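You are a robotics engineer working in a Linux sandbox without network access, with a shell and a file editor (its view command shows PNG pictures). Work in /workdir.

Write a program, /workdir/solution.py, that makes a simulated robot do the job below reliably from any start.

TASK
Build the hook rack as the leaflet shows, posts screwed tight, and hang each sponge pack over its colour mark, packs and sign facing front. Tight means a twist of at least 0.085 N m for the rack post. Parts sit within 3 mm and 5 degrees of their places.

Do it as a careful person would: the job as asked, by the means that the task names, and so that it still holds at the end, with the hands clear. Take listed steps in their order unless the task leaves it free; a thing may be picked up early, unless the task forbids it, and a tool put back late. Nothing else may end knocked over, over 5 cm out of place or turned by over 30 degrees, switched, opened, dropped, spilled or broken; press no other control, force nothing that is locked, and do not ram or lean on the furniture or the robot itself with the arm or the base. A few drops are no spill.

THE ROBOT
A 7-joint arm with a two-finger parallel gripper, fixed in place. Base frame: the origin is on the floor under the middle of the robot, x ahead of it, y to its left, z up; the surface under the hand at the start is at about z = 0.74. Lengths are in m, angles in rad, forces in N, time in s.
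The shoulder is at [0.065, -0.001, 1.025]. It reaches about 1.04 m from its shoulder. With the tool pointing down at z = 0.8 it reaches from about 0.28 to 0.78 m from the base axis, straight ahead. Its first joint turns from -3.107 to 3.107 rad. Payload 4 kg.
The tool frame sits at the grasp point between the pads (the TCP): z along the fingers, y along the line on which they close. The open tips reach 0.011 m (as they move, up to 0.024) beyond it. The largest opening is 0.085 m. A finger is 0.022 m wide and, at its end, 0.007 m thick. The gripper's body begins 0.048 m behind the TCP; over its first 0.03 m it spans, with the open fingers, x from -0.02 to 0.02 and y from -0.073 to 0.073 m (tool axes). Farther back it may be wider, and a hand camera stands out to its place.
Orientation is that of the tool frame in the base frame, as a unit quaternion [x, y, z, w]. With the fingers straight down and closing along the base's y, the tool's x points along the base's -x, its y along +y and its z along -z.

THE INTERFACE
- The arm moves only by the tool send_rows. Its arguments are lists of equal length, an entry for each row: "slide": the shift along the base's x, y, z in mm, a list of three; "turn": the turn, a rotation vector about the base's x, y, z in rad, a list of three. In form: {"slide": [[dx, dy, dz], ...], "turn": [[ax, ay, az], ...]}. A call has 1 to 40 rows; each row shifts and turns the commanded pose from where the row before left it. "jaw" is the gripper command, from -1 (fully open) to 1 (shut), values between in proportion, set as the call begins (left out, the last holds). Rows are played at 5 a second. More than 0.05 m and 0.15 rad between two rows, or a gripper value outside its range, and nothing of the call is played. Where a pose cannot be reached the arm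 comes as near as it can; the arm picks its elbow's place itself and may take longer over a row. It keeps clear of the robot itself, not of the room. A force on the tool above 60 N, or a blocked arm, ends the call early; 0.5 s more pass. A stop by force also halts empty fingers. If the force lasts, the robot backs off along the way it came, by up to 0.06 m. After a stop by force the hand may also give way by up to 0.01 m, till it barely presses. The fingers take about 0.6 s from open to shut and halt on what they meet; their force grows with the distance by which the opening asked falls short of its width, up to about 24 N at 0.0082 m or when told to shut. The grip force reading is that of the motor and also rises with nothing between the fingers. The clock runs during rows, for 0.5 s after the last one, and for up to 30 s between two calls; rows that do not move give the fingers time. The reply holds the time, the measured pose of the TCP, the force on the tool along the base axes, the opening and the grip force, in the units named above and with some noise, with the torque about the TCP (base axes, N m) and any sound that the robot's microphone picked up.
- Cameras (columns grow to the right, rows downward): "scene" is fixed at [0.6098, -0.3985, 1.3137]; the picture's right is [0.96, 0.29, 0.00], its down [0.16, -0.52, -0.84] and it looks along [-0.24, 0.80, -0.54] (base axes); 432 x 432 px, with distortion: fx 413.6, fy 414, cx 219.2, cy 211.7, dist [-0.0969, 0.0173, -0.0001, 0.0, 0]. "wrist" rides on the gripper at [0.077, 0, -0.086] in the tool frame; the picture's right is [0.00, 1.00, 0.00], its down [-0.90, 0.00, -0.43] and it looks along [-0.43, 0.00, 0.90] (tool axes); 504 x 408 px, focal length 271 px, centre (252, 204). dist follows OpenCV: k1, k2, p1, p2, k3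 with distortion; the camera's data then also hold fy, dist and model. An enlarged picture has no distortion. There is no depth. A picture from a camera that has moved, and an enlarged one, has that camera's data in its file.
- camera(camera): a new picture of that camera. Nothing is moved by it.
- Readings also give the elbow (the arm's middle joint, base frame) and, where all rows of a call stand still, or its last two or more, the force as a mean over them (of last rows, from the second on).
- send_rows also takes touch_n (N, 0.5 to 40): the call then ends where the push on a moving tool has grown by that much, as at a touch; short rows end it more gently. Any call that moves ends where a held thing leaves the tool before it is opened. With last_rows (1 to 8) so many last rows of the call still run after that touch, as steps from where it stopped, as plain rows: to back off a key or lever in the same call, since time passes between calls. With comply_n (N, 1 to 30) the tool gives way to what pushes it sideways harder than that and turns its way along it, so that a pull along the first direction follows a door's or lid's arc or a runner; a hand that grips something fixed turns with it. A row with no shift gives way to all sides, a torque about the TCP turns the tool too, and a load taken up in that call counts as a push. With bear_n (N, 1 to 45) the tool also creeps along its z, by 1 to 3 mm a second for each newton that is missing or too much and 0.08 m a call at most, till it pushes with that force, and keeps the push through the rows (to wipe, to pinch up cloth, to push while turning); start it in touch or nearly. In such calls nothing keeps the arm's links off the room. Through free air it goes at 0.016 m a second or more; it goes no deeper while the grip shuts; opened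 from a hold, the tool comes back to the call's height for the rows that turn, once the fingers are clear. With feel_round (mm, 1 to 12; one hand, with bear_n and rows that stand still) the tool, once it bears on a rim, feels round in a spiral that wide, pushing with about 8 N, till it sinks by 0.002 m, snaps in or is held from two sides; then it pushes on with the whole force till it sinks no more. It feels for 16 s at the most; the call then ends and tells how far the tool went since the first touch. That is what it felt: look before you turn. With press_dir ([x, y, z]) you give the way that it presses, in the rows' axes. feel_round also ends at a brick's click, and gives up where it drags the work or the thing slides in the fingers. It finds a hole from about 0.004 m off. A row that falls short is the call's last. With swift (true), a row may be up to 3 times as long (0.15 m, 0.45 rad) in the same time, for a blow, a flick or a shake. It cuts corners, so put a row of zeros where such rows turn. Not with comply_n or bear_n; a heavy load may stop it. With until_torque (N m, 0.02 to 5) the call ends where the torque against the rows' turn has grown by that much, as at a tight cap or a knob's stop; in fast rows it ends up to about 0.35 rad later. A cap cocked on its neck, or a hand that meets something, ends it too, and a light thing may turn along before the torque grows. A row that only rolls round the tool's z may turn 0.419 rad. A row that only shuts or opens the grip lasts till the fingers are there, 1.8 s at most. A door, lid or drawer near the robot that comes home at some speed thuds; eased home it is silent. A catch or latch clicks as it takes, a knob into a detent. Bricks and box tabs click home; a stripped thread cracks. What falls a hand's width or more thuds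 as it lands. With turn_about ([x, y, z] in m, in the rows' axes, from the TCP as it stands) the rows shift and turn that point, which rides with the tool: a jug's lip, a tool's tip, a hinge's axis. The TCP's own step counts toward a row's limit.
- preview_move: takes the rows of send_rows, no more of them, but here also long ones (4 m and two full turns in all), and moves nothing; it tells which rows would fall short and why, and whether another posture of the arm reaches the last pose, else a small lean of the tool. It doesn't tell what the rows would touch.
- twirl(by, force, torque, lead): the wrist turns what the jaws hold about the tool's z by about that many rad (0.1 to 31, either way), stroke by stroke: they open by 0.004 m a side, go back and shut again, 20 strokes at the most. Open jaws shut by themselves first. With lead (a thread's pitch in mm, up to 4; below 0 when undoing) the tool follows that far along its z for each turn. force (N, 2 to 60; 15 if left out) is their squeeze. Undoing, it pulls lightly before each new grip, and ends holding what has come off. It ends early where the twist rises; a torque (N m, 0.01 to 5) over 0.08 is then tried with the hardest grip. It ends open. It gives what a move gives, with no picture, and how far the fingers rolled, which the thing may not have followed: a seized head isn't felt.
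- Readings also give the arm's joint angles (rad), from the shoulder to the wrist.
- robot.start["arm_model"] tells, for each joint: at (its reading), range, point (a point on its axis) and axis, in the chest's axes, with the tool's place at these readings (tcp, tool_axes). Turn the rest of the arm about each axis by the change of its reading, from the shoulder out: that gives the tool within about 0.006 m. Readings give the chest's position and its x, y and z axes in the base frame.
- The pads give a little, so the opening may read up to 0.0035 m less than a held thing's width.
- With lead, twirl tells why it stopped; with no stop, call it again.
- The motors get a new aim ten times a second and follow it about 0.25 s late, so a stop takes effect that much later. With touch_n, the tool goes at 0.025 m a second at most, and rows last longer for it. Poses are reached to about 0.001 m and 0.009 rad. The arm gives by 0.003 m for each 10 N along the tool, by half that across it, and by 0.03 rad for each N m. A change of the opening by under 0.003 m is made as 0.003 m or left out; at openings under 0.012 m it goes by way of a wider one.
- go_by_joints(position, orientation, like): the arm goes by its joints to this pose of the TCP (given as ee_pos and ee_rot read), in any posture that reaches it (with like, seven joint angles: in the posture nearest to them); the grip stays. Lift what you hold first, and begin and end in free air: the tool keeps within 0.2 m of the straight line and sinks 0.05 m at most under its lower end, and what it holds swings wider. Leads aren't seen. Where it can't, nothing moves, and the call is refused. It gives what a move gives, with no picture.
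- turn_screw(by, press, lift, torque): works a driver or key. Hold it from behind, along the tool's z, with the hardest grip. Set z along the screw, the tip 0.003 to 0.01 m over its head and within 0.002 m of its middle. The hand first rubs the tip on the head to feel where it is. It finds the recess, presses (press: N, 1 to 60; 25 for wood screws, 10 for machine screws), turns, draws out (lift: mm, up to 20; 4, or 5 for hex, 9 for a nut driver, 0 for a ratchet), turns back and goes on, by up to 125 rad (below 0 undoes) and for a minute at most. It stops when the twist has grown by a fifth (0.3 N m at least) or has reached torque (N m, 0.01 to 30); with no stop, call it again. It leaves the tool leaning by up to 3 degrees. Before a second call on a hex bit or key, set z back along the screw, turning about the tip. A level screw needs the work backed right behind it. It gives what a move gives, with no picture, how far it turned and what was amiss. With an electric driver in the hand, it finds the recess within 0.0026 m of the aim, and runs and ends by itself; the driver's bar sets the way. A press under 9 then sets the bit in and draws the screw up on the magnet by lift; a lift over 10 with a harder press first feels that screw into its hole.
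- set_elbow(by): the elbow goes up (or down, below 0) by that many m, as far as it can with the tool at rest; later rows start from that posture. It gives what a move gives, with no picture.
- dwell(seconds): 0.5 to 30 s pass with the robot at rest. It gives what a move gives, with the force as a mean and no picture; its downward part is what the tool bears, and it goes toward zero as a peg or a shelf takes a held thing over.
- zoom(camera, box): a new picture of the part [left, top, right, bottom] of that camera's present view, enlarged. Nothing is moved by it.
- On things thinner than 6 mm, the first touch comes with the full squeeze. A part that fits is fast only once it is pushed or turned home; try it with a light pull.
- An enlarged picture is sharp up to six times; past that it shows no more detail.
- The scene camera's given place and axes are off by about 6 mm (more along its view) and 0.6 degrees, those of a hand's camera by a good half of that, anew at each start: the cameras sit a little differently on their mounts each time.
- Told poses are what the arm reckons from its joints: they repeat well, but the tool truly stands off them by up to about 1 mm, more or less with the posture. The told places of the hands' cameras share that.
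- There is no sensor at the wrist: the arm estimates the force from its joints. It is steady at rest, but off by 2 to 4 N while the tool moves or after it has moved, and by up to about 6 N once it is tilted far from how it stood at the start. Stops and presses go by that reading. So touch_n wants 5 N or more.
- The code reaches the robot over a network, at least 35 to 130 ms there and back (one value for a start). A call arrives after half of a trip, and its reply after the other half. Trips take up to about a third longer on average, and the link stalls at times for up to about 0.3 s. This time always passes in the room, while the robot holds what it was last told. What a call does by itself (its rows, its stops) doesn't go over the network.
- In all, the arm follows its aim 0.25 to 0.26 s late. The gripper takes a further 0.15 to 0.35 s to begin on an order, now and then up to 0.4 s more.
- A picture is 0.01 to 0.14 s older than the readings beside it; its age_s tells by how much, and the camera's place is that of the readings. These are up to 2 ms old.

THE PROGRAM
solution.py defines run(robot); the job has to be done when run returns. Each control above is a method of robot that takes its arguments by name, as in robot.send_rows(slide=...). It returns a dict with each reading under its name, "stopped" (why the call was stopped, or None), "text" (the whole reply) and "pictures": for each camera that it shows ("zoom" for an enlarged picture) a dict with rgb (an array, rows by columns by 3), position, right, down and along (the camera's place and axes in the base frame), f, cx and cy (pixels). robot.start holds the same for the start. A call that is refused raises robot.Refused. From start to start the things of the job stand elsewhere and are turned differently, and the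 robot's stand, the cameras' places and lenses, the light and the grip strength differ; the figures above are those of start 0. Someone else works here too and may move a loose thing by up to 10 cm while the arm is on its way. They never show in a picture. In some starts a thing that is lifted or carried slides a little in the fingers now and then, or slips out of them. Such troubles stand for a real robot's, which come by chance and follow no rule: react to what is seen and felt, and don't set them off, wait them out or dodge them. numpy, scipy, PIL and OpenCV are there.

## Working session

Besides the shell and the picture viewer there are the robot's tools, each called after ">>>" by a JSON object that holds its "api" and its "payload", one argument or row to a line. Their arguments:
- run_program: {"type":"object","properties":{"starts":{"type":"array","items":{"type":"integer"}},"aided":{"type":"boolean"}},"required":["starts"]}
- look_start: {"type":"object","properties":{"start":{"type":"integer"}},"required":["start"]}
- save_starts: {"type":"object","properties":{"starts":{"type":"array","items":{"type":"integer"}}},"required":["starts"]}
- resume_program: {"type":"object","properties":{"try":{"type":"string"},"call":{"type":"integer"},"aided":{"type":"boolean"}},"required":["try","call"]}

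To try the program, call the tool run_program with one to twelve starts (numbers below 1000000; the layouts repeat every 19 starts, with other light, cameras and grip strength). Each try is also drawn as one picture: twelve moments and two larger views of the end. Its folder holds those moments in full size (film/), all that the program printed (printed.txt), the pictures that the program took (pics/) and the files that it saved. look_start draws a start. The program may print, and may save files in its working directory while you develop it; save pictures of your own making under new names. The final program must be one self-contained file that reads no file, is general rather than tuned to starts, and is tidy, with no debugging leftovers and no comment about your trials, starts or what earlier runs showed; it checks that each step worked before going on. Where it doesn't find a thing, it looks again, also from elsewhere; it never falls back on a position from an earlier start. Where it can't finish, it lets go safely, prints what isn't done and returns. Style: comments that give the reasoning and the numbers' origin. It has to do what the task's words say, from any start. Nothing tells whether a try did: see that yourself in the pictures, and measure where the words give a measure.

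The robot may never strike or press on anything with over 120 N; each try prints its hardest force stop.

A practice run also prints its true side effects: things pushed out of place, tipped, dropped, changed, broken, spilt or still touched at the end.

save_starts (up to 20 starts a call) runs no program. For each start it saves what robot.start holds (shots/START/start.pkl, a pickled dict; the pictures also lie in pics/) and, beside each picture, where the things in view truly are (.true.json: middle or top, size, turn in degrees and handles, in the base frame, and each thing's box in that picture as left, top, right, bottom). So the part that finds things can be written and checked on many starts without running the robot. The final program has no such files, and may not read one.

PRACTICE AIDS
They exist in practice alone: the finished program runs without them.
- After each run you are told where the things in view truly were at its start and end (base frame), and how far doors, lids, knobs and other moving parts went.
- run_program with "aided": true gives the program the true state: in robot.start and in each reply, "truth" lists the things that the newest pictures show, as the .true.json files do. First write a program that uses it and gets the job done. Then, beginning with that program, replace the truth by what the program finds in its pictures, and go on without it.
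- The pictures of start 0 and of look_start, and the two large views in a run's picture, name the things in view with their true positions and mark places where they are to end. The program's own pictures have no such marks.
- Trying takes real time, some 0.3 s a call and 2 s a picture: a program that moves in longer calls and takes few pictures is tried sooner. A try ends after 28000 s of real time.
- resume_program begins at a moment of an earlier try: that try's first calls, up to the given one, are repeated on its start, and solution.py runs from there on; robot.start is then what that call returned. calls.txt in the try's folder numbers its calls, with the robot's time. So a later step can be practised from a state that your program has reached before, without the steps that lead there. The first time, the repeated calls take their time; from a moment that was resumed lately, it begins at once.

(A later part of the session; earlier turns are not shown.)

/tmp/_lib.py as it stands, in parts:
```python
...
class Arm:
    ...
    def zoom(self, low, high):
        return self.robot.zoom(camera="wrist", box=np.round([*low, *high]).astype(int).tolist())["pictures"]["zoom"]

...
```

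>>> {"api": "run_program", "payload": {
  "starts": [141,143,145,149,151,185]
}}

```text
start 141: the program ran to its end; ended at 1090 s after 496 calls; force stops 0; side effects: none; picture: runs/064_start141/film.png
truly, at the start (base frame, m): hook rack base middle [0.468, 0.451, 0.751], turned -48.0 degrees; notched bar middle [0.433, 0.191, 0.749], turned 131.0 degrees; saddle hook middle [0.54, 0.224, 0.771], turned -45.0 degrees; saddle hook middle [0.572, 0.192, 0.771], turned -45.0 degrees; saddle hook middle [0.604, 0.16, 0.771], turned -45.0 degrees; pink sponge pack middle [0.32, 0.584, 0.785], turned -69.0 degrees; orange sponge pack middle [0.341, 0.65, 0.785], turned -59.0 degrees; purple sponge pack middle [0.219, 0.492, 0.785], turned -47.0 degrees; hook rack sign middle [0.346, 0.371, 0.766], turned -44.0 degrees; rack post middle [0.649, 0.32, 0.75], turned -76.0 degrees; rack post middle [0.701, 0.28, 0.75], turned -11.0 degrees; wrapped soap middle [0.661, 0.032, 0.765], turned -45.0 degrees; lip balm middle [0.714, 0.085, 0.773], turned -45.0 degrees
truly, at the end (base frame, m): hook rack base middle [0.468, 0.451, 0.751], turned -48.0 degrees; notched bar middle [0.494, 0.474, 0.881], turned -48.0 degrees; saddle hook middle [0.518, 0.403, 0.877], turned -48.0 degrees; saddle hook middle [0.425, 0.507, 0.877], turned -48.0 degrees; saddle hook middle [0.473, 0.454, 0.877], turned -48.0 degrees; pink sponge pack middle [0.422, 0.504, 0.838], turned -47.0 degrees; orange sponge pack middle [0.469, 0.451, 0.838], turned -47.0 degrees; purple sponge pack middle [0.515, 0.4, 0.838], turned -49.0 degrees; hook rack sign middle [0.494, 0.475, 0.916], turned -48.0 degrees; rack post middle [0.578, 0.381, 0.831], turned -55.0 degrees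; rack post middle [0.411, 0.568, 0.831], turned -50.0 degrees; hook holder middle [0.588, 0.208, 0.76], turned -45.0 degrees
truly, parts that move: brown carton right wall turns from 90 (shut) to 0 (open) degrees: 2 at the start, 2 to 2 on the way, 2 at the end; brown carton right bottom flap turns from 90 (shut) to 0 (open) degrees: -0 at the start, -0 to -0 on the way, -0 at the end; brown carton back bottom flap turns from 90 (shut) to 0 (open) degrees: 0 at the start, 0 to 0 on the way, 0 at the end; brown carton right top flap turns from 90 (shut) to 0 (open) degrees: -0 at the start, -0 to -0 on the way, -0 at the end
The rack is built, and every part was seen in its place.

start 143: the program ran to its end; ended at 1495 s after 698 calls; force stops 0; side effects: none; picture: runs/064_start143/film.png
truly, at the start (base frame, m): hook rack base middle [0.528, 0.302, 0.751], turned 117.0 degrees; notched bar middle [0.494, 0.037, 0.749], turned 128.0 degrees; saddle hook middle [0.604, 0.07, 0.771], turned -40.0 degrees; saddle hook middle [0.639, 0.041, 0.771], turned -40.0 degrees; saddle hook middle [0.674, 0.012, 0.771], turned -40.0 degrees; pink sponge pack middle [0.347, 0.425, 0.785], turned -8.0 degrees; orange sponge pack middle [0.431, 0.494, 0.785], turned -53.0 degrees; purple sponge pack middle [0.209, 0.303, 0.785], turned -11.0 degrees; hook rack sign middle [0.45, 0.202, 0.766], turned -45.0 degrees; rack post middle [0.7, 0.167, 0.818], turned 107.0 degrees; rack post middle [0.761, 0.221, 0.818], turned 112.0 degrees; wrapped soap middle [0.696, -0.145, 0.765], turned -45.0 degrees; hook holder middle [0.653, 0.058, 0.76], turned -40.0 degrees; lip balm middle [0.75, -0.092, 0.773], turned -45.0 degrees; face cream jar middle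 [0.8, -0.041, 0.762], turned -45.0 degrees; roll-on perfume middle [0.849, 0.007, 0.78], turned -45.0 degrees
truly, at the end (base frame, m): hook rack base middle [0.529, 0.302, 0.751], turned 117.0 degrees; notched bar middle [0.498, 0.287, 0.881], turned -63.0 degrees; saddle hook middle [0.493, 0.362, 0.877], turned 117.0 degrees; saddle hook middle [0.524, 0.3, 0.877], turned 117.0 degrees; saddle hook middle [0.555, 0.238, 0.877], turned 117.0 degrees; pink sponge pack middle [0.559, 0.239, 0.838], turned 117.0 degrees; orange sponge pack middle [0.527, 0.302, 0.838], turned 118.0 degrees; purple sponge pack middle [0.497, 0.364, 0.838], turned 118.0 degrees; hook rack sign middle [0.498, 0.287, 0.916], turned 117.0 degrees; rack post middle [0.554, 0.175, 0.831], turned 113.0 degrees; rack post middle [0.441, 0.398, 0.831], turned -145.0 degrees; hook holder middle [0.653, 0.058, 0.76], turned -39.0 degrees
truly, parts that move: brown carton right top flap turns from 90 (shut) to 0 (open) degrees: -0 at the start, -0 to -0 on the way, -0 at the end; brown carton right bottom flap turns from 90 (shut) to 0 (open) degrees: -0 at the start, -0 to -0 on the way, -0 at the end; brown carton right wall turns from 90 (shut) to 0 (open) degrees: 2 at the start, 2 to 2 on the way, 2 at the end; brown carton back bottom flap turns from 90 (shut) to 0 (open) degrees: 0 at the start, 0 to 0 on the way, 0 at the end
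Setback: the bar isn't where it was
Setback: the bar isn't in its place
Setback: the arm stopped: stopped in row 24: the held thing left the tool; the commanded pose is now the measured one
The rack is built, and every part was seen in its place.

start 145: the program ran to its end; ended at 1147 s after 511 calls; force stops 0; side effects: none; picture: runs/064_start145/film.png
truly, at the start (base frame, m): hook rack base middle [0.512, 0.354, 0.751], turned -51.0 degrees; notched bar middle [0.375, 0.237, 0.749], turned -37.0 degrees; saddle hook middle [0.515, 0.07, 0.771], turned -20.0 degrees; saddle hook middle [0.557, 0.055, 0.771], turned -20.0 degrees; saddle hook middle [0.6, 0.04, 0.771], turned -20.0 degrees; pink sponge pack middle [0.309, 0.504, 0.785], turned -62.0 degrees; orange sponge pack middle [0.501, 0.586, 0.785], turned -31.0 degrees; purple sponge pack middle [0.225, 0.367, 0.785], turned -22.0 degrees; hook rack sign middle [0.435, 0.272, 0.766], turned -47.0 degrees; rack post middle [0.72, 0.234, 0.75], turned 49.0 degrees; rack post middle [0.788, 0.175, 0.818], turned 97.0 degrees; hook holder middle [0.565, 0.075, 0.76], turned -20.0 degrees; wrapped soap middle [0.696, -0.074, 0.765], turned -45.0 degrees; lip balm middle [0.75, -0.021, 0.773], turned -45.0 degrees
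truly, at the end (base frame, m): hook rack base middle [0.512, 0.354, 0.751], turned -51.0 degrees; notched bar middle [0.538, 0.376, 0.881], turned -51.0 degrees; saddle hook middle [0.516, 0.357, 0.877], turned -51.0 degrees; saddle hook middle [0.472, 0.411, 0.877], turned -51.0 degrees; saddle hook middle [0.56, 0.303, 0.877], turned -51.0 degrees; pink sponge pack middle [0.469, 0.409, 0.838], turned -51.0 degrees; orange sponge pack middle [0.512, 0.354, 0.838], turned -50.0 degrees; purple sponge pack middle [0.556, 0.299, 0.838], turned -50.0 degrees; hook rack sign middle [0.539, 0.376, 0.916], turned -51.0 degrees; rack post middle [0.618, 0.279, 0.831], turned -86.0 degrees; rack post middle [0.46, 0.473, 0.831], turned 99.0 degrees; hook holder middle [0.565, 0.075, 0.76], turned -20.0 degrees
truly, parts that move: brown carton back top flap turns from 90 (shut) to 0 (open) degrees: 0 at the start, 0 to 0 on the way, 0 at the end; brown carton right top flap turns from 90 (shut) to 0 (open) degrees: -0 at the start, -0 to -0 on the way, -0 at the end; brown carton back bottom flap turns from 90 (shut) to 0 (open) degrees: 0 at the start, 0 to 0 on the way, 0 at the end; brown carton right bottom flap turns from 90 (shut) to 0 (open) degrees: -0 at the start, -0 to -0 on the way, -0 at the end; brown carton back wall turns from 90 (shut) to 0 (open) degrees: 178 at the start, 178 to 178 on the way, 178 at the end; brown carton right wall turns from 90 (shut) to 0 (open) degrees: 2 at the start, 2 to 2 on the way, 2 at the end
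The rack is built, and every part was seen in its place.

start 149: the program ran to its end; ended at 1131 s after 513 calls; force stops 0; side effects: none; picture: runs/064_start149/film.png
truly, at the start (base frame, m): hook rack base middle [0.507, 0.474, 0.751], turned 159.0 degrees; notched bar middle [0.404, 0.304, 0.749], turned 131.0 degrees; saddle hook middle [0.554, 0.207, 0.771], turned -46.0 degrees; saddle hook middle [0.585, 0.174, 0.771], turned -46.0 degrees; saddle hook middle [0.616, 0.142, 0.771], turned -46.0 degrees; pink sponge pack middle [0.329, 0.574, 0.785], turned 18.0 degrees; orange sponge pack middle [0.352, 0.653, 0.785], turned -20.0 degrees; purple sponge pack middle [0.19, 0.494, 0.785], turned -41.0 degrees; hook rack sign middle [0.403, 0.378, 0.766], turned -44.0 degrees; rack post middle [0.629, 0.284, 0.818], turned 158.0 degrees; rack post middle [0.713, 0.303, 0.75], turned 98.0 degrees; face powder box middle [0.074, 0.626, 0.752], turned -45.0 degrees; address label middle [0.25, 0.759, 0.815], turned -45.0 degrees; mascara box middle [0.141, 0.707, 0.751], turned -45.0 degrees
truly, at the end (base frame, m): hook rack base middle [0.508, 0.474, 0.751], turned 159.0 degrees; notched bar middle [0.495, 0.441, 0.881], turned 159.0 degrees; saddle hook middle [0.507, 0.468, 0.877], turned 159.0 degrees; saddle hook middle [0.572, 0.443, 0.877], turned 159.0 degrees; saddle hook middle [0.441, 0.494, 0.877], turned 159.0 degrees; pink sponge pack middle [0.574, 0.448, 0.838], turned 160.0 degrees; orange sponge pack middle [0.508, 0.473, 0.838], turned 159.0 degrees; purple sponge pack middle [0.443, 0.498, 0.838], turned 159.0 degrees; hook rack sign middle [0.495, 0.441, 0.916], turned 159.0 degrees; rack post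 middle [0.611, 0.396, 0.831], turned 169.0 degrees; rack post middle [0.378, 0.487, 0.831], turned -47.0 degrees; hook holder middle [0.6, 0.189, 0.76], turned -46.0 degrees; hook rack leaflet middle [0.698, 0.623, 0.873], turned -46.0 degrees
truly, parts that move: brown carton back top flap turns from 90 (shut) to 0 (open) degrees: 0 at the start, 0 to 0 on the way, 0 at the end; brown carton right top flap turns from 90 (shut) to 0 (open) degrees: -0 at the start, -0 to -0 on the way, -0 at the end; brown carton back bottom flap turns from 90 (shut) to 0 (open) degrees: 0 at the start, 0 to 0 on the way, 0 at the end; brown carton right bottom flap turns from 90 (shut) to 0 (open) degrees: -0 at the start, -0 to -0 on the way, -0 at the end; brown carton back wall turns from 90 (shut) to 0 (open) degrees: 178 at the start, 178 to 178 on the way, 178 at the end; brown carton right wall turns from 90 (shut) to 0 (open) degrees: 2 at the start, 2 to 2 on the way, 2 at the end
The rack is built, and every part was seen in its place.

start 151: the program ran to its end; ended at 769 s after 288 calls; force stops 0; side effects: none; picture: runs/064_start151/film.png
truly, at the start (base frame, m): hook rack base middle [0.504, 0.406, 0.751], turned -47.0 degrees; notched bar middle [0.334, 0.268, 0.749], turned -54.0 degrees; saddle hook middle [0.537, 0.143, 0.755], turned -17.0 degrees; saddle hook middle [0.589, 0.135, 0.771], turned -32.0 degrees; saddle hook middle [0.627, 0.111, 0.771], turned -32.0 degrees; pink sponge pack middle [0.29, 0.498, 0.785], turned 174.0 degrees; orange sponge pack middle [0.391, 0.592, 0.785], turned -73.0 degrees; purple sponge pack middle [0.192, 0.4, 0.785], turned -24.0 degrees; hook rack sign middle [0.448, 0.31, 0.766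], turned -51.0 degrees; rack post middle [0.642, 0.273, 0.818], turned 143.0 degrees; rack post middle [0.771, 0.28, 0.818], turned 110.0 degrees; wrapped soap middle [0.661, -0.039, 0.765], turned -45.0 degrees; lip balm middle [0.714, 0.014, 0.773], turned -45.0 degrees; hook holder middle [0.601, 0.153, 0.76], turned -32.0 degrees; face cream jar middle [0.765, 0.065, 0.762], turned -45.0 degrees; roll-on perfume middle [0.813, 0.113, 0.78], turned -45.0 degrees
truly, at the end (base frame, m): hook rack base middle [0.504, 0.406, 0.751], turned -47.0 degrees; notched bar middle [0.334, 0.268, 0.749], turned -54.0 degrees; saddle hook middle [0.537, 0.143, 0.755], turned -17.0 degrees; saddle hook middle [0.589, 0.135, 0.771], turned -32.0 degrees; saddle hook middle [0.627, 0.111, 0.771], turned -32.0 degrees; pink sponge pack middle [0.29, 0.498, 0.785], turned 174.0 degrees; orange sponge pack middle [0.391, 0.592, 0.785], turned -73.0 degrees; purple sponge pack middle [0.192, 0.4, 0.785], turned -24.0 degrees; hook rack sign middle [0.448, 0.31, 0.766], turned -51.0 degrees; rack post middle [0.444, 0.522, 0.831], turned -174.0 degrees; rack post middle [0.911, 0.279, 0.75], turned -160.0 degrees; roll-on perfume middle [0.813, 0.113, 0.78], turned -45.0 degrees; serum bottle middle [0.857, 0.157, 0.784], turned -45.0 degrees; face cream jar middle [0.765, 0.065, 0.762], turned -45.0 degrees; lip balm middle [0.714, 0.014, 0.773], turned -45.0 degrees; hook holder middle [0.601, 0.153, 0.76], turned -32.0 degrees
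truly, parts that move: brown carton right top flap turns from 90 (shut) to 0 (open) degrees: -0 at the start, -0 to -0 on the way, -0 at the end; brown carton right bottom flap turns from 90 (shut) to 0 (open) degrees: -0 at the start, -0 to -0 on the way, -0 at the end; brown carton right wall turns from 90 (shut) to 0 (open) degrees: 2 at the start, 2 to 2 on the way, 2 at the end
Setback: the right post isn't in its place
Setback: there is no way to grip the post
Setback: there is no way to grip the post
Setback: there is no way to grip the post
Setback: there is no way to grip the post
Setback: there is no way to grip the post
Setback: there is no way to grip the post
Setback: there is no way to grip the post
Not done: right post, bar, left hook, middle hook, right hook, left pack, middle pack, right pack, sign

start 185: the program ran to its end; ended at 1090 s after 510 calls; force stops 0; side effects: none; picture: runs/064_start185/film.png
truly, at the start (base frame, m): hook rack base middle [0.626, 0.375, 0.751], turned -44.0 degrees; notched bar middle [0.534, 0.127, 0.749], turned -43.0 degrees; saddle hook middle [0.662, 0.13, 0.771], turned -55.0 degrees; saddle hook middle [0.688, 0.093, 0.771], turned -55.0 degrees; saddle hook middle [0.714, 0.057, 0.771], turned -55.0 degrees; pink sponge pack middle [0.411, 0.284, 0.785], turned -47.0 degrees; orange sponge pack middle [0.45, 0.471, 0.785], turned 70.0 degrees; purple sponge pack middle [0.29, 0.433, 0.785], turned -35.0 degrees; hook rack sign middle [0.464, 0.319, 0.766], turned 139.0 degrees; rack post middle [0.811, 0.274, 0.818], turned 167.0 degrees; rack post middle [0.774, 0.189, 0.818], turned 119.0 degrees; hook holder middle [0.706, 0.106, 0.76], turned -55.0 degrees
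truly, at the end (base frame, m): hook rack base middle [0.595, 0.344, 0.751], turned -52.0 degrees; notched bar middle [0.622, 0.365, 0.881], turned 128.0 degrees; saddle hook middle [0.642, 0.292, 0.877], turned -52.0 degrees; saddle hook middle [0.556, 0.403, 0.877], turned -52.0 degrees; saddle hook middle [0.599, 0.347, 0.877], turned -52.0 degrees; pink sponge pack middle [0.551, 0.399, 0.838], turned -52.0 degrees; orange sponge pack middle [0.595, 0.344, 0.838], turned -51.0 degrees; purple sponge pack middle [0.637, 0.288, 0.838], turned -52.0 degrees; hook rack sign middle [0.622, 0.366, 0.916], turned -52.0 degrees; rack post middle [0.699, 0.267, 0.831], turned -149.0 degrees; rack post middle [0.546, 0.464, 0.831], turned 75.0 degrees; hook holder middle [0.706, 0.106, 0.76], turned -55.0 degrees
truly, parts that move: brown carton back bottom flap turns from 90 (shut) to 0 (open) degrees: 0 at the start, 0 to 0 on the way, 0 at the end; brown carton right wall turns from 90 (shut) to 0 (open) degrees: 2 at the start, 2 to 2 on the way, 2 at the end; brown carton right bottom flap turns from 90 (shut) to 0 (open) degrees: -0 at the start, -0 to -0 on the way, -0 at the end; brown carton back wall turns from 90 (shut) to 0 (open) degrees: 178 at the start, 178 to 178 on the way, 178 at the end; brown carton right top flap turns from 90 (shut) to 0 (open) degrees: -0 at the start, -0 to -0 on the way, -0 at the end; brown carton back top flap turns from 90 (shut) to 0 (open) degrees: 0 at the start, 0 to 0 on the way, 0 at the end
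The rack is built, and every part was seen in its place.
```

```bash
cd /workdir; sed -n 78,135p runs/064_start151/calls.txt | cut -c1-150 | tr '\n' ';'; ls runs/064_start151/film; ls runs/064_start151/pics/*.png | xargs -n1 basename | tr '\n' ' ' | sed 's/_wrist.png/w/g;s/_zoom.png/z/g;s/_scene.png/s/g'
```

```text
78 131.3 s send_rows;79 132.5 s send_rows;80 134.6 s send_rows;81 134.7 s zoom;82 140.2 s send_rows;83 140.3 s zoom;84 142.5 s send_rows;85 142.6 s zoom;86 142.9 s camera;87 146.7 s send_rows;88 207.9 s twirl;89 259.5 s twirl;90 260.3 s send_rows;91 264.2 s send_rows;92 270.6 s send_rows;93 272.2 s send_rows;94 272.2 s camera;95 272.3 s zoom;96 274.9 s send_rows;97 274.9 s camera;98 274.9 s zoom;99 280.6 s send_rows;100 280.7 s camera;101 280.8 s zoom;102 283.3 s send_rows;103 283.4 s camera;104 283.4 s zoom;105 289.6 s send_rows;106 291.8 s send_rows;107 291.8 s zoom;108 295.5 s send_rows;109 295.5 s zoom;110 297.7 s send_rows;111 299.1 s send_rows;112 301.2 s send_rows;113 301.3 s zoom;114 305.2 s send_rows;115 305.3 s zoom;116 307.4 s send_rows;117 307.5 s zoom;118 311.4 s send_rows;119 312.5 s send_rows;120 316.5 s send_rows;121 319.8 s send_rows;122 321.6 s send_rows;123 321.7 s camera;124 321.7 s zoom;125 324.3 s send_rows;126 324.4 s camera;127 324.4 s zoom;128 327.6 s send_rows;129 330.0 s send_rows;130 330.0 s zoom;131 333.7 s send_rows;132 333.7 s zoom;133 335.9 s send_rows;134 337.0 s send_rows;135 339.2 s send_rows;00_0s.png
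01_24s.png
02_58s.png
03_79s.png
04_125s.png
05_260s.png
06_305s.png
07_379s.png
08_448s.png
09_533s.png
10_683s.png
11_769s.png
000s 000w 006w 009w 011w 015w 018w 020w 021z 024w 025z 028w 029z 032w 033z 035w 036z 040w 041z 042z 045z 046z 047z 048z 050z 051z 052z 053z 056z 057z 058z 059z 061z 062z 063z 064z 067z 068z 069z 070z 074z 075z 076z 077z 080w 081z 083w 084z 088z 090z 095z 098z 100z 101w 111w 112z 115w 116z 118w 119z 121w 122z 126z 128z 132z 135z 137z 144w 145z 147w 148z 151z 153z 158z 160z 162z 163w 173w 174z 176w 177z 179w 180z 182w 183z 186w 187z 190w 191z 193w 194z 196w 197z 200w 202w 204w 206z 207z 208z 209z 211z 212z 213z 214z 216z 217z 218z 219z 221z 222z 223z 224z 227z 228z 229z 230z 233z 234z 235z 236z 239w 240z 242w 243z 245w 246z 248w 249z 251w 252z 255w 256z 258w 259z 261w 262z 264w 265z 268w 269z 271w 272z 276w 277z 279w 280z 284w 285z 287w 288z 292w 293z 295w 296z 300w 301z 303w 304z 308w 309z 311w 312z 316w 317z 319w 320z 
```

View /workdir/runs/064_start151/film.png

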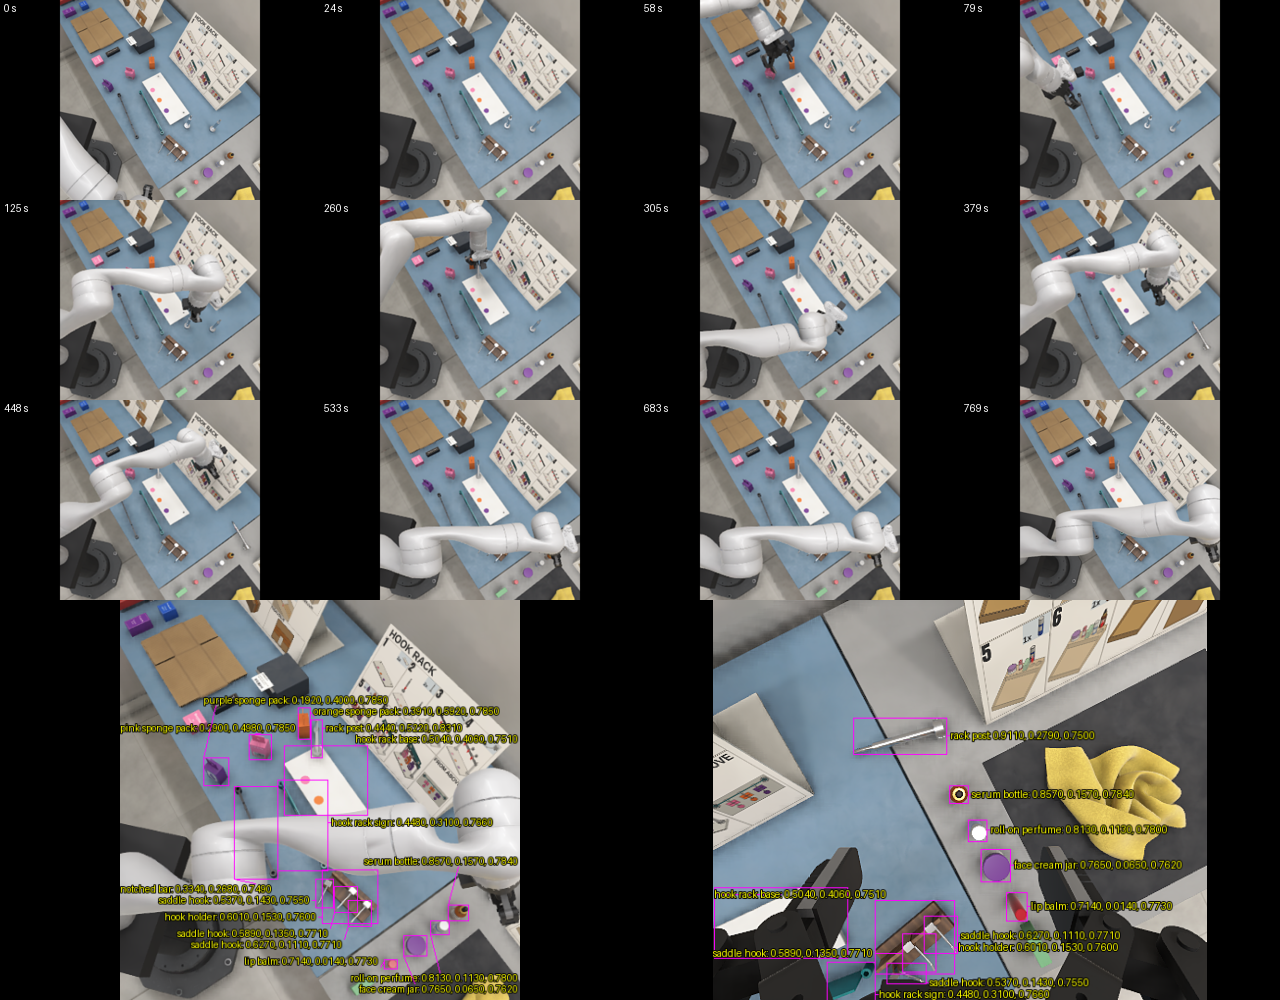

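```bash
cd /workdir && sed -n 135,165p runs/064_start151/calls.txt | cut -c1-150 | tr '\n' ';'; cat > /tmp/m.py <<'EOF'
import cv2,glob,numpy as np,sys
d=f'/workdir/runs/{sys.argv[1]}/pics/'; ims=[]
for n in sys.argv[2:]:
    f=[x for x in glob.glob(d+f'{int(n):03d}_*.png')][0]; im=cv2.resize(cv2.imread(f),(336,272)); cv2.putText(im,n,(4,18),0,.6,(0,0,255),2); ims.append(im)
while len(ims)%5: ims.append(ims[0]*0)
cv2.imwrite('/workdir/view/m.png',np.vstack([np.hstack(ims[i:i+5]) for i in range(0,len(ims),5)]))
EOF
python3 /tmp/m.py 064_start151 118 121 126 128 132 135 137 144 147 151 153 158 160 162 163; sed -n 272,480p src/h_job.py
```

```text
135 339.2 s send_rows;136 339.2 s zoom;137 342.0 s send_rows;138 342.1 s zoom;139 344.1 s send_rows;140 344.1 s zoom;141 344.6 s camera;142 349.6 s send_rows;143 350.7 s send_rows;144 356.1 s send_rows;145 358.7 s twirl;146 359.9 s send_rows;147 363.8 s send_rows;148 366.3 s send_rows;149 367.8 s send_rows;150 367.9 s camera;151 367.9 s zoom;152 370.5 s send_rows;153 370.5 s camera;154 370.7 s zoom;155 373.8 s send_rows;156 373.8 s camera;157 373.9 s zoom;158 376.7 s send_rows;159 376.7 s camera;160 376.8 s zoom;161 379.4 s send_rows;162 379.4 s camera;163 379.5 s zoom;164 383.8 s send_rows;165 386.4 s send_rows;        """The loose parts that could go into a slot: first one that is at it, then upright and plain ones."""
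        things = [t for t in self.scene.loose if t.kind is slot.kind]
        if slot.kind is PACKS:
            wanted = MARKS.index(round(slot.place[0, 3]))
            things = [t for t in things if np.argmax(np.array(self.mark_colours) @ t.colour) == wanted]
        middle = apply(self.scene.base @ slot.place, slot.kind.middle)
        return sorted(things, key=lambda t: (t.snags, np.linalg.norm(t.middle - middle) > 45,
                                             t.pose[2, 2] < 0.9, -t.score))

    def nearly_in(self, thing, slot):
        off = inv(self.scene.base @ slot.place) @ thing.pose
        return (thing.kind is not POSTS and np.linalg.norm(off[:3, 3]) < 35
                and min(np.linalg.norm(rotvec(off @ turn(Z * spin))) for spin in thing.kind.spins) < 25 * DEG)

    def confirm(self, thing, again):
        """Measure a loose part closely. If it isn't there, search round its place. Tells whether it is known now."""
        scene = self.scene
        whole, close = self.close_ups(thing, extra=again)
        others = scene.others(thing)
        now = thing.remeasured(close, others, closely=True)
        LOG('close', thing.kind.name, desc(now.pose), round(now.score, 2), (now.middle - thing.middle))
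        # In an unusual pose fewer of its edges may show, so a second look asks for less.
        if now.score > (1, 0.85)[again] * thing.kind.sure and scene.possible(now) and not scene.scenery(now):
            thing.pose, thing.score, thing.strayed = now.pose, now.score, False
            if thing.kind is BARS:
                thing.read_notches(close, others)
            if not thing.faced:
                self.face(thing, close)
            return thing.faced
        scene.discard(thing)
        if again and thing.score > 0:
            scene.mirages.append(thing)
        self.search_round(thing.middle, whole)
        return False

    def search_round(self, point, views):
        patch = pose((*point[:2], TABLE)) @ turn(Z * bearing(point - self.arm.shoulder))
        self.scene.take_stock(views, patch, (170, 170), leaning=True)

    def hunt(self, attempt):
        """Look for missing parts in the rack and all over the table, and closely at whatever unknown thing is new."""
        views = [self.arm.picture() for _ in self.round_the_rack()] if self.scene.fitted else []
        self.survey(views, (0, 70, -70)[attempt % 3])
        self.check_doubts()
        for heap in self.scene.new_heaps():
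            if not self.scene.complete:
                self.search_round(heap, self.close_ups(Thing(PACKS, pose((*heap[:2], TABLE))), extra=True)[0])
        self.check_doubts()

    def locate(self, slot):
        """A loose part for a slot, measured closely just now."""
        self.scene.mirages.clear()
        for attempt in range(7):
            if not self.candidates(slot) or attempt == 4:
                self.hunt(attempt + self.setbacks)
            for thing in self.candidates(slot)[:1]:
                if self.confirm(thing, attempt > 0):
                    return thing
        raise Lost(f"no {slot.kind.name} is to be found")

    # ------------------------------------------------------------ planning a grip

    def route(self, slot, offer=np.eye(4)):
        """The poses through which a part goes into its slot."""
        place = self.scene.base @ slot.place
        if slot.kind is not PACKS:
            return [shift(z=slot.height) @ place @ offer, place @ offer]
        # The hole follows the hook's rod over its bent tip, and then sinks onto it. The rod dips
        # under the pack, which takes it 1 mm toward the bar.
        hook = self.scene.fitted.get(slot.hook.name, Thing(HOOKS, self.scene.base @ slot.hook.place)).pose @ offer
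        holes = apply(hook, [np.array(HOOK_TIP) - 26 * Y, np.array(HOOK_TIP) - 6 * Y, HOOK_TIP,
                             (0, BEND_Y, ROD_Z), (0, PACK_Y - 1, ROD_Z), (0, PACK_Y - 1, ROD_Z - 2.7)])
        return [pose(hole - HOLE_Z * Z, place[:3, :3]) for hole in holes]

    def ranked(self, tool, routes):
        """The routes that the arm can take a part along with the tool at that pose on it.

        The easiest come first, and those that end well away from the table's edge.
        """
        arm, costs = self.arm, []
        for route in routes:
            first, last = route[0] @ tool, route[-1] @ tool
            if last[2, 2] < 0.1:  # the hand doesn't come from below
                # A leaning hand rolls as it rises, so it needs room at the last joint.
                roll, lean = abs(arm.posture(last)[3]), 1 + last[2, 2]
                costs.append((max(map(arm.strain, (first, last, last @ shift(z=-LEAST_BACK))))
                              + roll / 5 + lean * (2 + 4 * max(0, roll - 2.5)), route))
        inland = self.scene.inland(np.array([route[-1][:3, 3] for _, route in costs]).reshape(-1, 3))
        return sorted(((cost + brink, route) for (cost, route), brink in zip(costs, 2.5 - inland.clip(0, 100) / 40)
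                       if cost < 8), key=lambda c: c[0])

    @staticmethod
    def first_clear(kind, tool, ranked, points, shut, opened):
        """The first of these routes that has room for the hand, also as it opens and draws back."""
        for cost, route in ranked[:40]:
            tools = [P @ tool for P in route]
            if (all(clearance(points, hand(round(shut)), T) > 1.5 for T in tools[::-1])
                    and all(clearance(points, hand(round(opened)), tools[-1] @ shift(z=-back)) > 2
                            for back in np.linspace(0, kind.back, 6))):
                return cost, route
        return np.inf, None

    def plan(self, thing, routes, fitting):
        """The easiest grip that takes a part from where it lies along one of the routes.

        Gives the grip, the part's pose as it is to be gripped, and the route; or None.
        """
        if not routes:
            return None
        kind, points = thing.kind, self.scene.obstacles(thing)
        spins = [turn(Z * spin) for spin in kind.spins]
        starts = [[thing.pose @ S] for S in spins]
        routes = [[P @ S for P in route] for route in routes for S in spins]
        options = []
        for grip in (grip for grip in kind.grips if grip.fits or not fitting):
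            cost, start = self.first_clear(kind, grip.take, self.ranked(grip.take, starts), points,
                                           grip.width, grip.gap)
            options.append((grip.cost + cost, grip, start))
        best, least = None, np.inf
        for cost, grip, start in sorted(options, key=lambda option: option[0]):
            if cost >= least - 0.3:  # no better one is to come, or hardly
                break
            more, route = self.first_clear(kind, grip.tool, self.ranked(grip.tool, routes), points,
                                           grip.width, grip.width + RELEASE)
            if cost + more < least:
                best, least = (grip, start[0], route), cost + more
        LOG('plan', kind.name, fitting, round(least, 2), best and (best[0].width, best[0].gap, best[0].take[:3, 2].round(2), np.array(self.arm.posture(best[1] @ best[0].take)), np.array(self.arm.posture(best[2][-1] @ best[0].tool))))
        return best

    def free_places(self, thing, rest, points):
        """For each turn about the vertical, the places on the table that are roomy and near, the best first."""
        scene, kind, origin = self.scene, thing.kind, self.arm.shoulder * [1, 1, 0] + TABLE * Z
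        azimuth, tree = bearing(scene.base[:3, 3] - origin), cKDTree(points[:, :2])
        spots = np.array([origin + radius * heading(azimuth + swing)
                          for radius in range(300, 660, 20) for swing in np.arange(-400, 400, 20) / radius])
        spots = spots[scene.on_table(spots)]
        # Should it slip or topple there, it is not to go over the table's edge.
        costs = np.linalg.norm(spots - thing.middle, axis=1) / 20 - scene.inland(spots).clip(0, 120) / 4
        outline = np.vstack([kind.shape.corners[::2], kind.shape.cloud[::len(kind.shape.cloud) // 50]])
        square = bearing(scene.leaflet[:3, 0]) - bearing(rest[:3, 0])  # a long part fits best along the table's edge
        for yaw in [0] if kind is POSTS and rest[2, 2] > 0.9 else square * kind.long + np.arange(12) * FULL / 12:
            turned = turn(Z * yaw) @ shift(*-apply(rest, kind.middle)[:2]) @ rest
            covered = (spots[:, None] + apply(turned, outline))[..., :2]
            room = tree.query(covered)[0].min(1).clip(0, 45) * scene.on_table(covered).all(1)
            chosen = []
            for i in np.argsort(costs - room):
                if room[i] > 12 and all(np.linalg.norm(spots[i] - other) > 45 for other in chosen):
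                    chosen.append(spots[i])
            yield [pose(spot) @ turned for spot in chosen[:30]]

    def places_at_posts(self, rest, points):
        """For each post, the poses all round it in which the sign leans on it like a ladder."""
        rest = turn(Z * HALF * (rest[1, 2] < 0)) @ rest
        gap = apply(rest, SIGN.corners)[:, 1].max() + 8.5  # from the post's axis; the shaft's radius is 7
        base = BASE.moved(self.scene.base)
        for post in (thing for thing in self.scene.fitted.values() if thing.kind is POSTS):
            places = [pose((*post.pose[:2, 3], TABLE)) @ turn(Z * yaw) @ shift(x, -gap) @ rest
                      for x in (-20, 20, -45, 45) for yaw in np.arange(36) * FULL / 36]
            yield [P for P in places if self.scene.on_table(apply(P, SIGN.corners)).all()
                   and clearance(points, SIGN, P) > 0.8 and base.distance(apply(P, SIGN.cloud)).min() > 0.8]

    def parking(self, thing, rest, onward, keep_free=(), strain=0.5):
        """Routes down to places on the table at which one of the onward grips takes the part with little strain."""
        arm, kind, points = self.arm, thing.kind, np.vstack([self.scene.obstacles(thing), *keep_free])
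        toppled = inv(rest) @ kind.rests[1][0] if kind is BARS and -0.8 < rest[2, 2] < -0.3 else np.eye(4)
        tools = [(toppled @ turn(Z * spin) @ grip.take, grip.gap) for grip in onward for spin in kind.spins]
        tools = [(tool, gap) for tool, gap in tools if (rest @ tool)[2, 2] < -0.55]

        def handy(P):
            return all(np.abs(apply(P - T, kind.shape.corners)).max() > 15 for T in thing.tried) and any(
                arm.strain(P @ tool) < strain and all(
                    clearance(points, hand(round(gap)), P @ tool @ shift(z=-back)) > 2.5
                    for back in (0, kind.back / 2, kind.back)) for tool, gap in tools)

        propped = kind is SIGNS and 0.5 < rest[2, 2] < 0.8
        lists = list(self.places_at_posts(rest, points) if propped else self.free_places(thing, rest, points))
        # A hook is let go just above the table, as the fingertips may reach lower than it does.
        return [[shift(z=25) @ P, shift(z=2.5 * (kind is HOOKS)) @ P] for places in lists
                for P in itertools.islice(filter(handy, places), 72 // len(lists))]

    def fitting_grips(self, thing, route):
        """The grips with which a part could go along a route, were it to lie right for them."""
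        kind, points = thing.kind, self.scene.obstacles(thing)
        routes = [[P @ turn(Z * spin) for P in route] for spin in kind.spins]
        return [grip for grip in kind.grips if grip.fits and self.first_clear(
            kind, grip.tool, self.ranked(grip.tool, routes), points, grip.width, grip.width + RELEASE)[1]]

    def rests(self, thing):
        """The ways to set a part down: upright if possible, else more so than it lies, else as it lies."""
        kind, as_it_lies = thing.kind, pose(axes=thing.pose[:3, :3])
        upright, *others = (rest for rest, _ in kind.rests)
        return [upright, *(rest for rest in others + kind.props if rest[2, 2] > thing.pose[2, 2] + 0.3),
                shift(z=-apply(as_it_lies, kind.shape.corners)[:, 2].min()) @ as_it_lies]

    # ------------------------------------------------------------ handling a part

    def squeeze(self):
        """The opening to ask for. A pack is a light carton: 4 mm under its width gives about 7 N."""
        return self.grip.width - 4 if self.held.kind is PACKS else 0

    def holding(self):
        return self.held is not None and self.squeeze() + 1.5 < self.arm.opening < self.grip.width + 3

    def by_pin(self):
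        """Whether a post has slid so far that the fingers have shut on its 8 mm pin."""
        return self.held.kind is POSTS and self.arm.opening < 11

    def pick(self, thing, grip, start):
        arm, kind = self.arm, thing.kind
```

View /workdir/view/m.png

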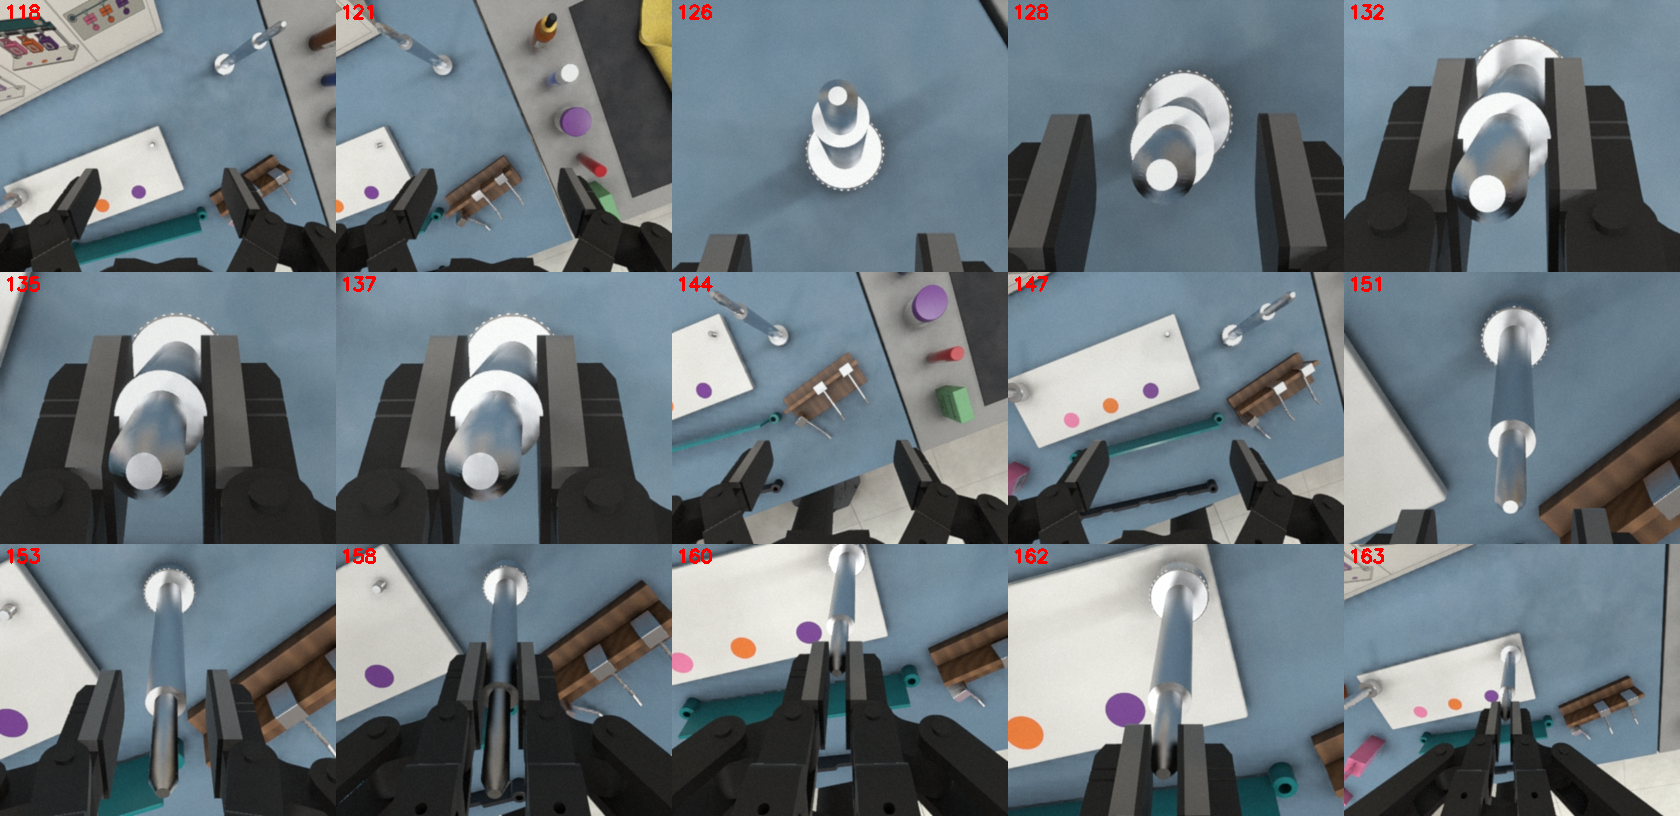

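```bash
cd /workdir && sed -n 480,683p src/h_job.py; cat > solution.py <<'EOF'
import numpy as np
from scipy.spatial.transform import Rotation
def run(robot):
    s=robot.start; print(s['ee_pos'],Rotation.from_quat(s['ee_rot']).as_matrix()[:,2].round(3),s['contact_force'],s['grip_width'],s['stopped'],s.get('sound'))
    T=robot.camera(camera="wrist")['truth']
    print([t for t in T if 'post' in t['name']])
    robot.zoom(camera="wrist",box=[170,130,350,276]); robot.zoom(camera="scene",box=[170,150,310,290])
EOF
```

```text
        arm, kind = self.arm, thing.kind
        grip.cost += 0.5  # so that another grip gets its turn if this one keeps failing
        arm.jaws(grip.gap)
        self.reach(arm.drawn_back(start @ grip.take, kind.back))
        for back, speed in ((15, 10), (0, 4)):
            # The part may have been moved since it was last seen.
            view = arm.close_up(apply(start, kind.shape.corners))
            others = self.scene.others(thing)
            if len(view.edges(kind.shape, start, others)) > 30:  # else the fingers hide it
                start, score = fit(kind.shape, start, [view], (1.5, 1.5, 0.2, 0.1, 0.1, 1), (2, 1, 0.5), others)
                LOG('hover', back, desc(start), round(score, 2))
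                if score < 0.65 * kind.sure:
                    raise Trouble(f"the {kind.name} isn't where it was")
            self.move(start @ grip.take @ shift(z=-back), speed, touch_n=8)
        self.held, self.grip, self.hold = thing, grip, inv(grip.tool)
        arm.jaws(self.squeeze())
        LOG('closed', arm.opening, arm.reply['grasp_force'], arm.force)
        if not self.holding() or arm.opening < grip.width - 4:
            self.held = None
            arm.jaws(grip.gap)
            raise Trouble(f"the fingers didn't close on the {kind.name}")
        grip.cost -= 0.5

    def carry(self, P):
        """Lift the held part and take it to a pose.

        It may slide down on the way and would then strike things sideways, so it comes in from
        above, after another look at how it lies in the fingers.
        """
        arm, points = self.arm, self.scene.obstacles(self.held)
        lifts = [shift(z=by) @ arm.tool for by in (30, 20, 12)]  # less if it lies under the packs
        self.move(max(lifts, key=lambda T: clearance(points, self.body(), T) > 1), 8)
        self.measure_hold()
        if self.held.kind is SIGNS and np.linalg.norm((self.hold @ self.grip.tool)[:3, 3]) > 18:  # of the 30 mm gripped
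            raise Trouble("the sign has slid nearly out of the fingers")
        above = shift(z=self.held.kind.sag) @ P @ inv(self.hold)
        above = above if arm.strain(above) < 1.5 else arm.within_reach(above, above[:3, 3])
        if arm.strain(above) < 3 and clearance(points, self.body(), above) > 8:
            self.travel(above)
            self.measure_hold()
        self.reach(P @ inv(self.hold))

    def measure_hold(self, in_rack=False):
        """See how the part lies in the fingers now. In the rack other parts may hide it, which is no fault.

        Between flat pads it can only slide down and swivel. That matters, as one view tells little of depth.
        """
        arm, kind = self.arm, self.held.kind
        if not self.holding():
            raise Trouble(f"the {kind.name} has slipped out of the fingers")
        T = arm.tool @ self.hold
        view = arm.close_up(apply(T, kind.shape.corners))
        pads, closing = apply(arm.tool, (0, 0, fingertip(arm.opening) - 8)), arm.tool[:3, 1]
        axes = frame(closing, 0.05 * arm.tool[:3, 2] - Z)
        count = 5 if kind.long or self.by_pin() else 3  # these can move further without falling out
        if self.by_pin():
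            T = shift(z=min(0, pads[2] - 8 - apply(T, Z * SHOULDER)[2])) @ T
        guesses = [pose(slide * axes[:, 1]) @ turn(closing * swivel * DEG, pads) @ T
                   for slide in (0, 4, 8, 14, 21)[:count] for swivel in (0, -5, 5, -11, 11)[:count]]
        slack = (3 if self.by_pin() else 0.25, 3, 0.3, 0.5, 0.5, 4)
        if kind is SIGNS and self.grip.fits:
            # It is seen edge on, so how far it has slid is told by the size of its ring.
            ring = arm.close_up(apply(T, circle(near_ring(T, view.eye), 14)[:, :3]))
            T = best_fit(RIMS, guesses, [ring], (3, 20, 1, 2, 0.1, 0.1), (3, 1.5, 0.7, 0.3, 0.12), None, axes, pads)[0]
            guesses, slack = [T if in_rack else sight_through_ring(T, ring)], (0.1, 0.1, 0.3, 0.5, 0.5, 0.05)
        T, score = best_fit(kind.shape, guesses, [view], slack, (3, 1.5, 0.7, 0.4),
                            self.scene.others(self.held), axes, pads)
        D = inv(arm.tool) @ T @ self.grip.tool  #DBG
        LOG('hold', apply(D, Z * (fingertip(arm.opening) - 8)) - Z * (fingertip(arm.opening) - 8), rotvec(D) / DEG, round(score, 2))
        if score > 0.65 * kind.sure:
            self.hold = inv(arm.tool) @ T
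        elif not in_rack:
            raise Trouble(f"the {kind.name} doesn't lie in the fingers as it should")
        self.held.pose = arm.tool @ self.hold
        return view

    def follow(self, route, force=7):
        """Take the held part slowly along a route, up to a touch. Gives the tool poses that it passed."""
        arm = self.arm
        tools = [arm.tool] + [P @ inv(self.hold) for P in route]
        poses = [T for a, b in zip(tools, tools[1:]) for T in glide(a, b, 3)]
        arm.play(poses, touch_n=force)
        return poses[:1 + np.argmin([np.linalg.norm((T - arm.tool)[:3, 3]) for T in poses])]

    def let_go(self):
        arm, thing = self.arm, self.held
        thing.pose, self.held = arm.tool @ self.hold, None
        arm.jaws(self.grip.width + RELEASE)
        self.move(arm.drawn_back(arm.tool, thing.kind.back), 8)

    def set_down(self, route):
        """Lower the held part onto the table. The route's end is aimed past, as only a touch is sure."""
        self.measure_hold()
        end = shift(z=-0.5) @ route[-1]
        self.follow([route[0], end], 5)
        if (self.arm.tool @ self.hold - end)[2, 3] > 3:  # so early a touch may be the error of the force's estimate
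            self.follow([end], 5)
        self.let_go()

    def park(self, thing, fitting=(), keep_free=()):
        """Move a part to a free place, for when it is in the way or no grip takes it straight to its slot.

        Best is a place from which one of the fitting grips takes it. Else it should be one from which it can
        be turned further up, with the hand off the table and within 55 degrees of upright, or at worst 78.
        """
        rests = self.rests(thing)
        turning = [[grip for grip in thing.kind.grips if any(
            angle_between(T[:3, 2], -Z) < lean * DEG and clearance(NOTHING, hand(round(grip.width + RELEASE)), T) > 0
            for T in (shift(z=TABLE) @ rest @ grip.tool for rest in rests[:-1]))] for lean in (55, 78)]
        thing.tried.append(thing.pose)
        for strain, rest in itertools.product((0.5, 2.5), rests):
            for onward in (fitting, *turning):
                plan = onward and self.plan(thing, self.parking(thing, rest, onward, keep_free, strain), False)
                if plan:
                    grip, start, route = plan
                    self.pick(thing, grip, start)
                    self.carry(route[0])
                    thing.score = 1.0  # the first choice among its like from now on
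                    self.set_down(route)
                    return True
        thing.snags += 1
        return False

    def shoves(self, thing, points):
        """The shifts along the table that bring a part further into the open, each with the room that it then has."""
        scene, tall = self.scene, cKDTree(points[points[:, 2] > TABLE + 30, :2])
        in_the_way = points[points[:, 2] > thing.solid.corners[:, 2].min() + 6]
        farthest = max(REACH - 40, np.linalg.norm((thing.middle - self.arm.shoulder)[:2]))
        for angle in np.arange(16) * FULL / 16:
            most = max(35, tall.query(thing.middle[:2])[0])  # the upright hand needs 40 to 60 mm
            for length in range(10, 200, 10):
                way = length * heading(angle)
                T, middle = pose(way) @ thing.pose, thing.middle + way
                if (thing.kind.shape.distance(apply(inv(T), in_the_way)).min() < min(3, length / 10 - 2)
                        or scene.inland(middle) < min(20, scene.inland(thing.middle)) or most > 80
                        or np.linalg.norm((middle - self.arm.shoulder)[:2]) > farthest):
                    break
                room = tall.query(middle[:2])[0]
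                if room > most + 15:
                    most = room
                    yield way, room

    def shove(self, thing):
        """Push or rake a part that no grip can get at into the open. Tells whether the hand has room for that."""
        arm, points, fingers = self.arm, self.scene.obstacles(thing), hand(SHOVING)
        cloud = apply(thing.pose, thing.kind.shape.cloud)
        middle, height, everything, options = cloud.mean(0), np.ptp(cloud[:, 2]), np.vstack([points, cloud]), []
        level = cloud[:, 2].min() + np.clip(height / 4, 5, 10)  # low, so that it slides rather than tips
        ways = list(self.shoves(thing, points))
        for lean, swing, yaw in itertools.product((0, 15, 28, 40, 52, 65), *[np.arange(16) * FULL / 16] * 2):
            T = turn(heading(swing) * lean * DEG) @ pose(axes=tool_axes(yaw)) @ shift(z=-fingertip(SHOVING))
            T = pose((*middle[:2], level - apply(T, Shape(pads(SHOVING)).corners)[:, 2].min())) @ T
            if (lean or not swing) and arm.strain(T) < 3 and clearance(points, fingers, T) > 2:
                # The fingers should meet it squarely, with their flanks or their backs.
                options += [(arm.strain(T) + lean / 20 + np.linalg.norm(way) / 60 - min(room, 70) / 12
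                             + abs(np.sin(2 * (yaw - bearing(way)))), way, T) for way, room in ways]
        for _, way, T in sorted(options, key=lambda option: option[0])[:1500]:
            behind = next(by for by in itertools.count(10, 4) 
                          if fingers.distance(apply(inv(T), cloud[::3] + by * unit(way))).min() > 3)
            start = pose(-behind * unit(way)) @ T
            end, leave = pose(way + 4 * unit(way)) @ start, pose(way) @ start
            for over in (start, shift(z=height) @ start):
                inward, outward = [over @ shift(z=-60), over, start], [start, end, leave, leave @ shift(z=-60)]
                if all(arm.strain(P) < 3.5 and clearance(near, fingers, P) > 2
                       for near, stops in ((everything, inward[::-1]), (points, outward))
                       for a, b in zip(stops, stops[1:]) for P in glide(a, b, 15)):
                    LOG('shove', thing.kind.name, way @ self.scene.base[:3, :3], T[:3, 2] @ self.scene.base[:3, :3], np.array(arm.posture(T)))
                    self.push(thing, way, inward, outward)
                    return True
        return False

    def push(self, thing, way, inward, outward):
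        arm = self.arm
        arm.jaws(SHOVING)
        self.reach(inward[0])
        thing.score, thing.snags = 0.0, 0  # it will have to be looked for
        for T in inward[1:]:
            self.move(T, 5, touch_n=8)
        thing.pose = pose(way) @ thing.pose
        for T in outward[1:]:
            self.move(T, 5, touch_n=8)

    def clear_round(self, points, within, without=None):
        """Park the loose part that lies nearest to some points. Tells whether there was one, and it has gone."""
        thing = self.scene.neighbour(points, within, without)
        margin = [points[::len(points) // 30] + by * heading(angle)
                  for by in range(within - 12, 0, -40) for angle in np.arange(10) * FULL / 10]
        return thing is not None and (not self.confirm(thing, False) or self.park(thing, keep_free=[points, *margin]))

    def uncover(self, thing):
        """Take off and park the nearest bare hook above a part. Tells whether there was one."""
        scene = self.scene
        hooks = {slot.hook: scene.fitted[slot.hook.name]
                 for slot in self.undone() if slot.hook and slot.hook.name in scene.fitted}
        aside = {slot: np.linalg.norm((hook.middle - thing.middle)[:2])
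                 for slot, hook in hooks.items() if not scene.neighbour(apply(hook.pose, HOOK.cloud), 8, None)}
        slot = min(aside, key=aside.get, default=None)
        if slot is None or aside[slot] > 100:
            return False
        scene.loose.append(scene.fitted.pop(slot.name))
        if self.confirm(hooks[slot], False):
            self.park(hooks[slot], self.fitting_grips(hooks[slot], self.route(slot)))
        return True
```

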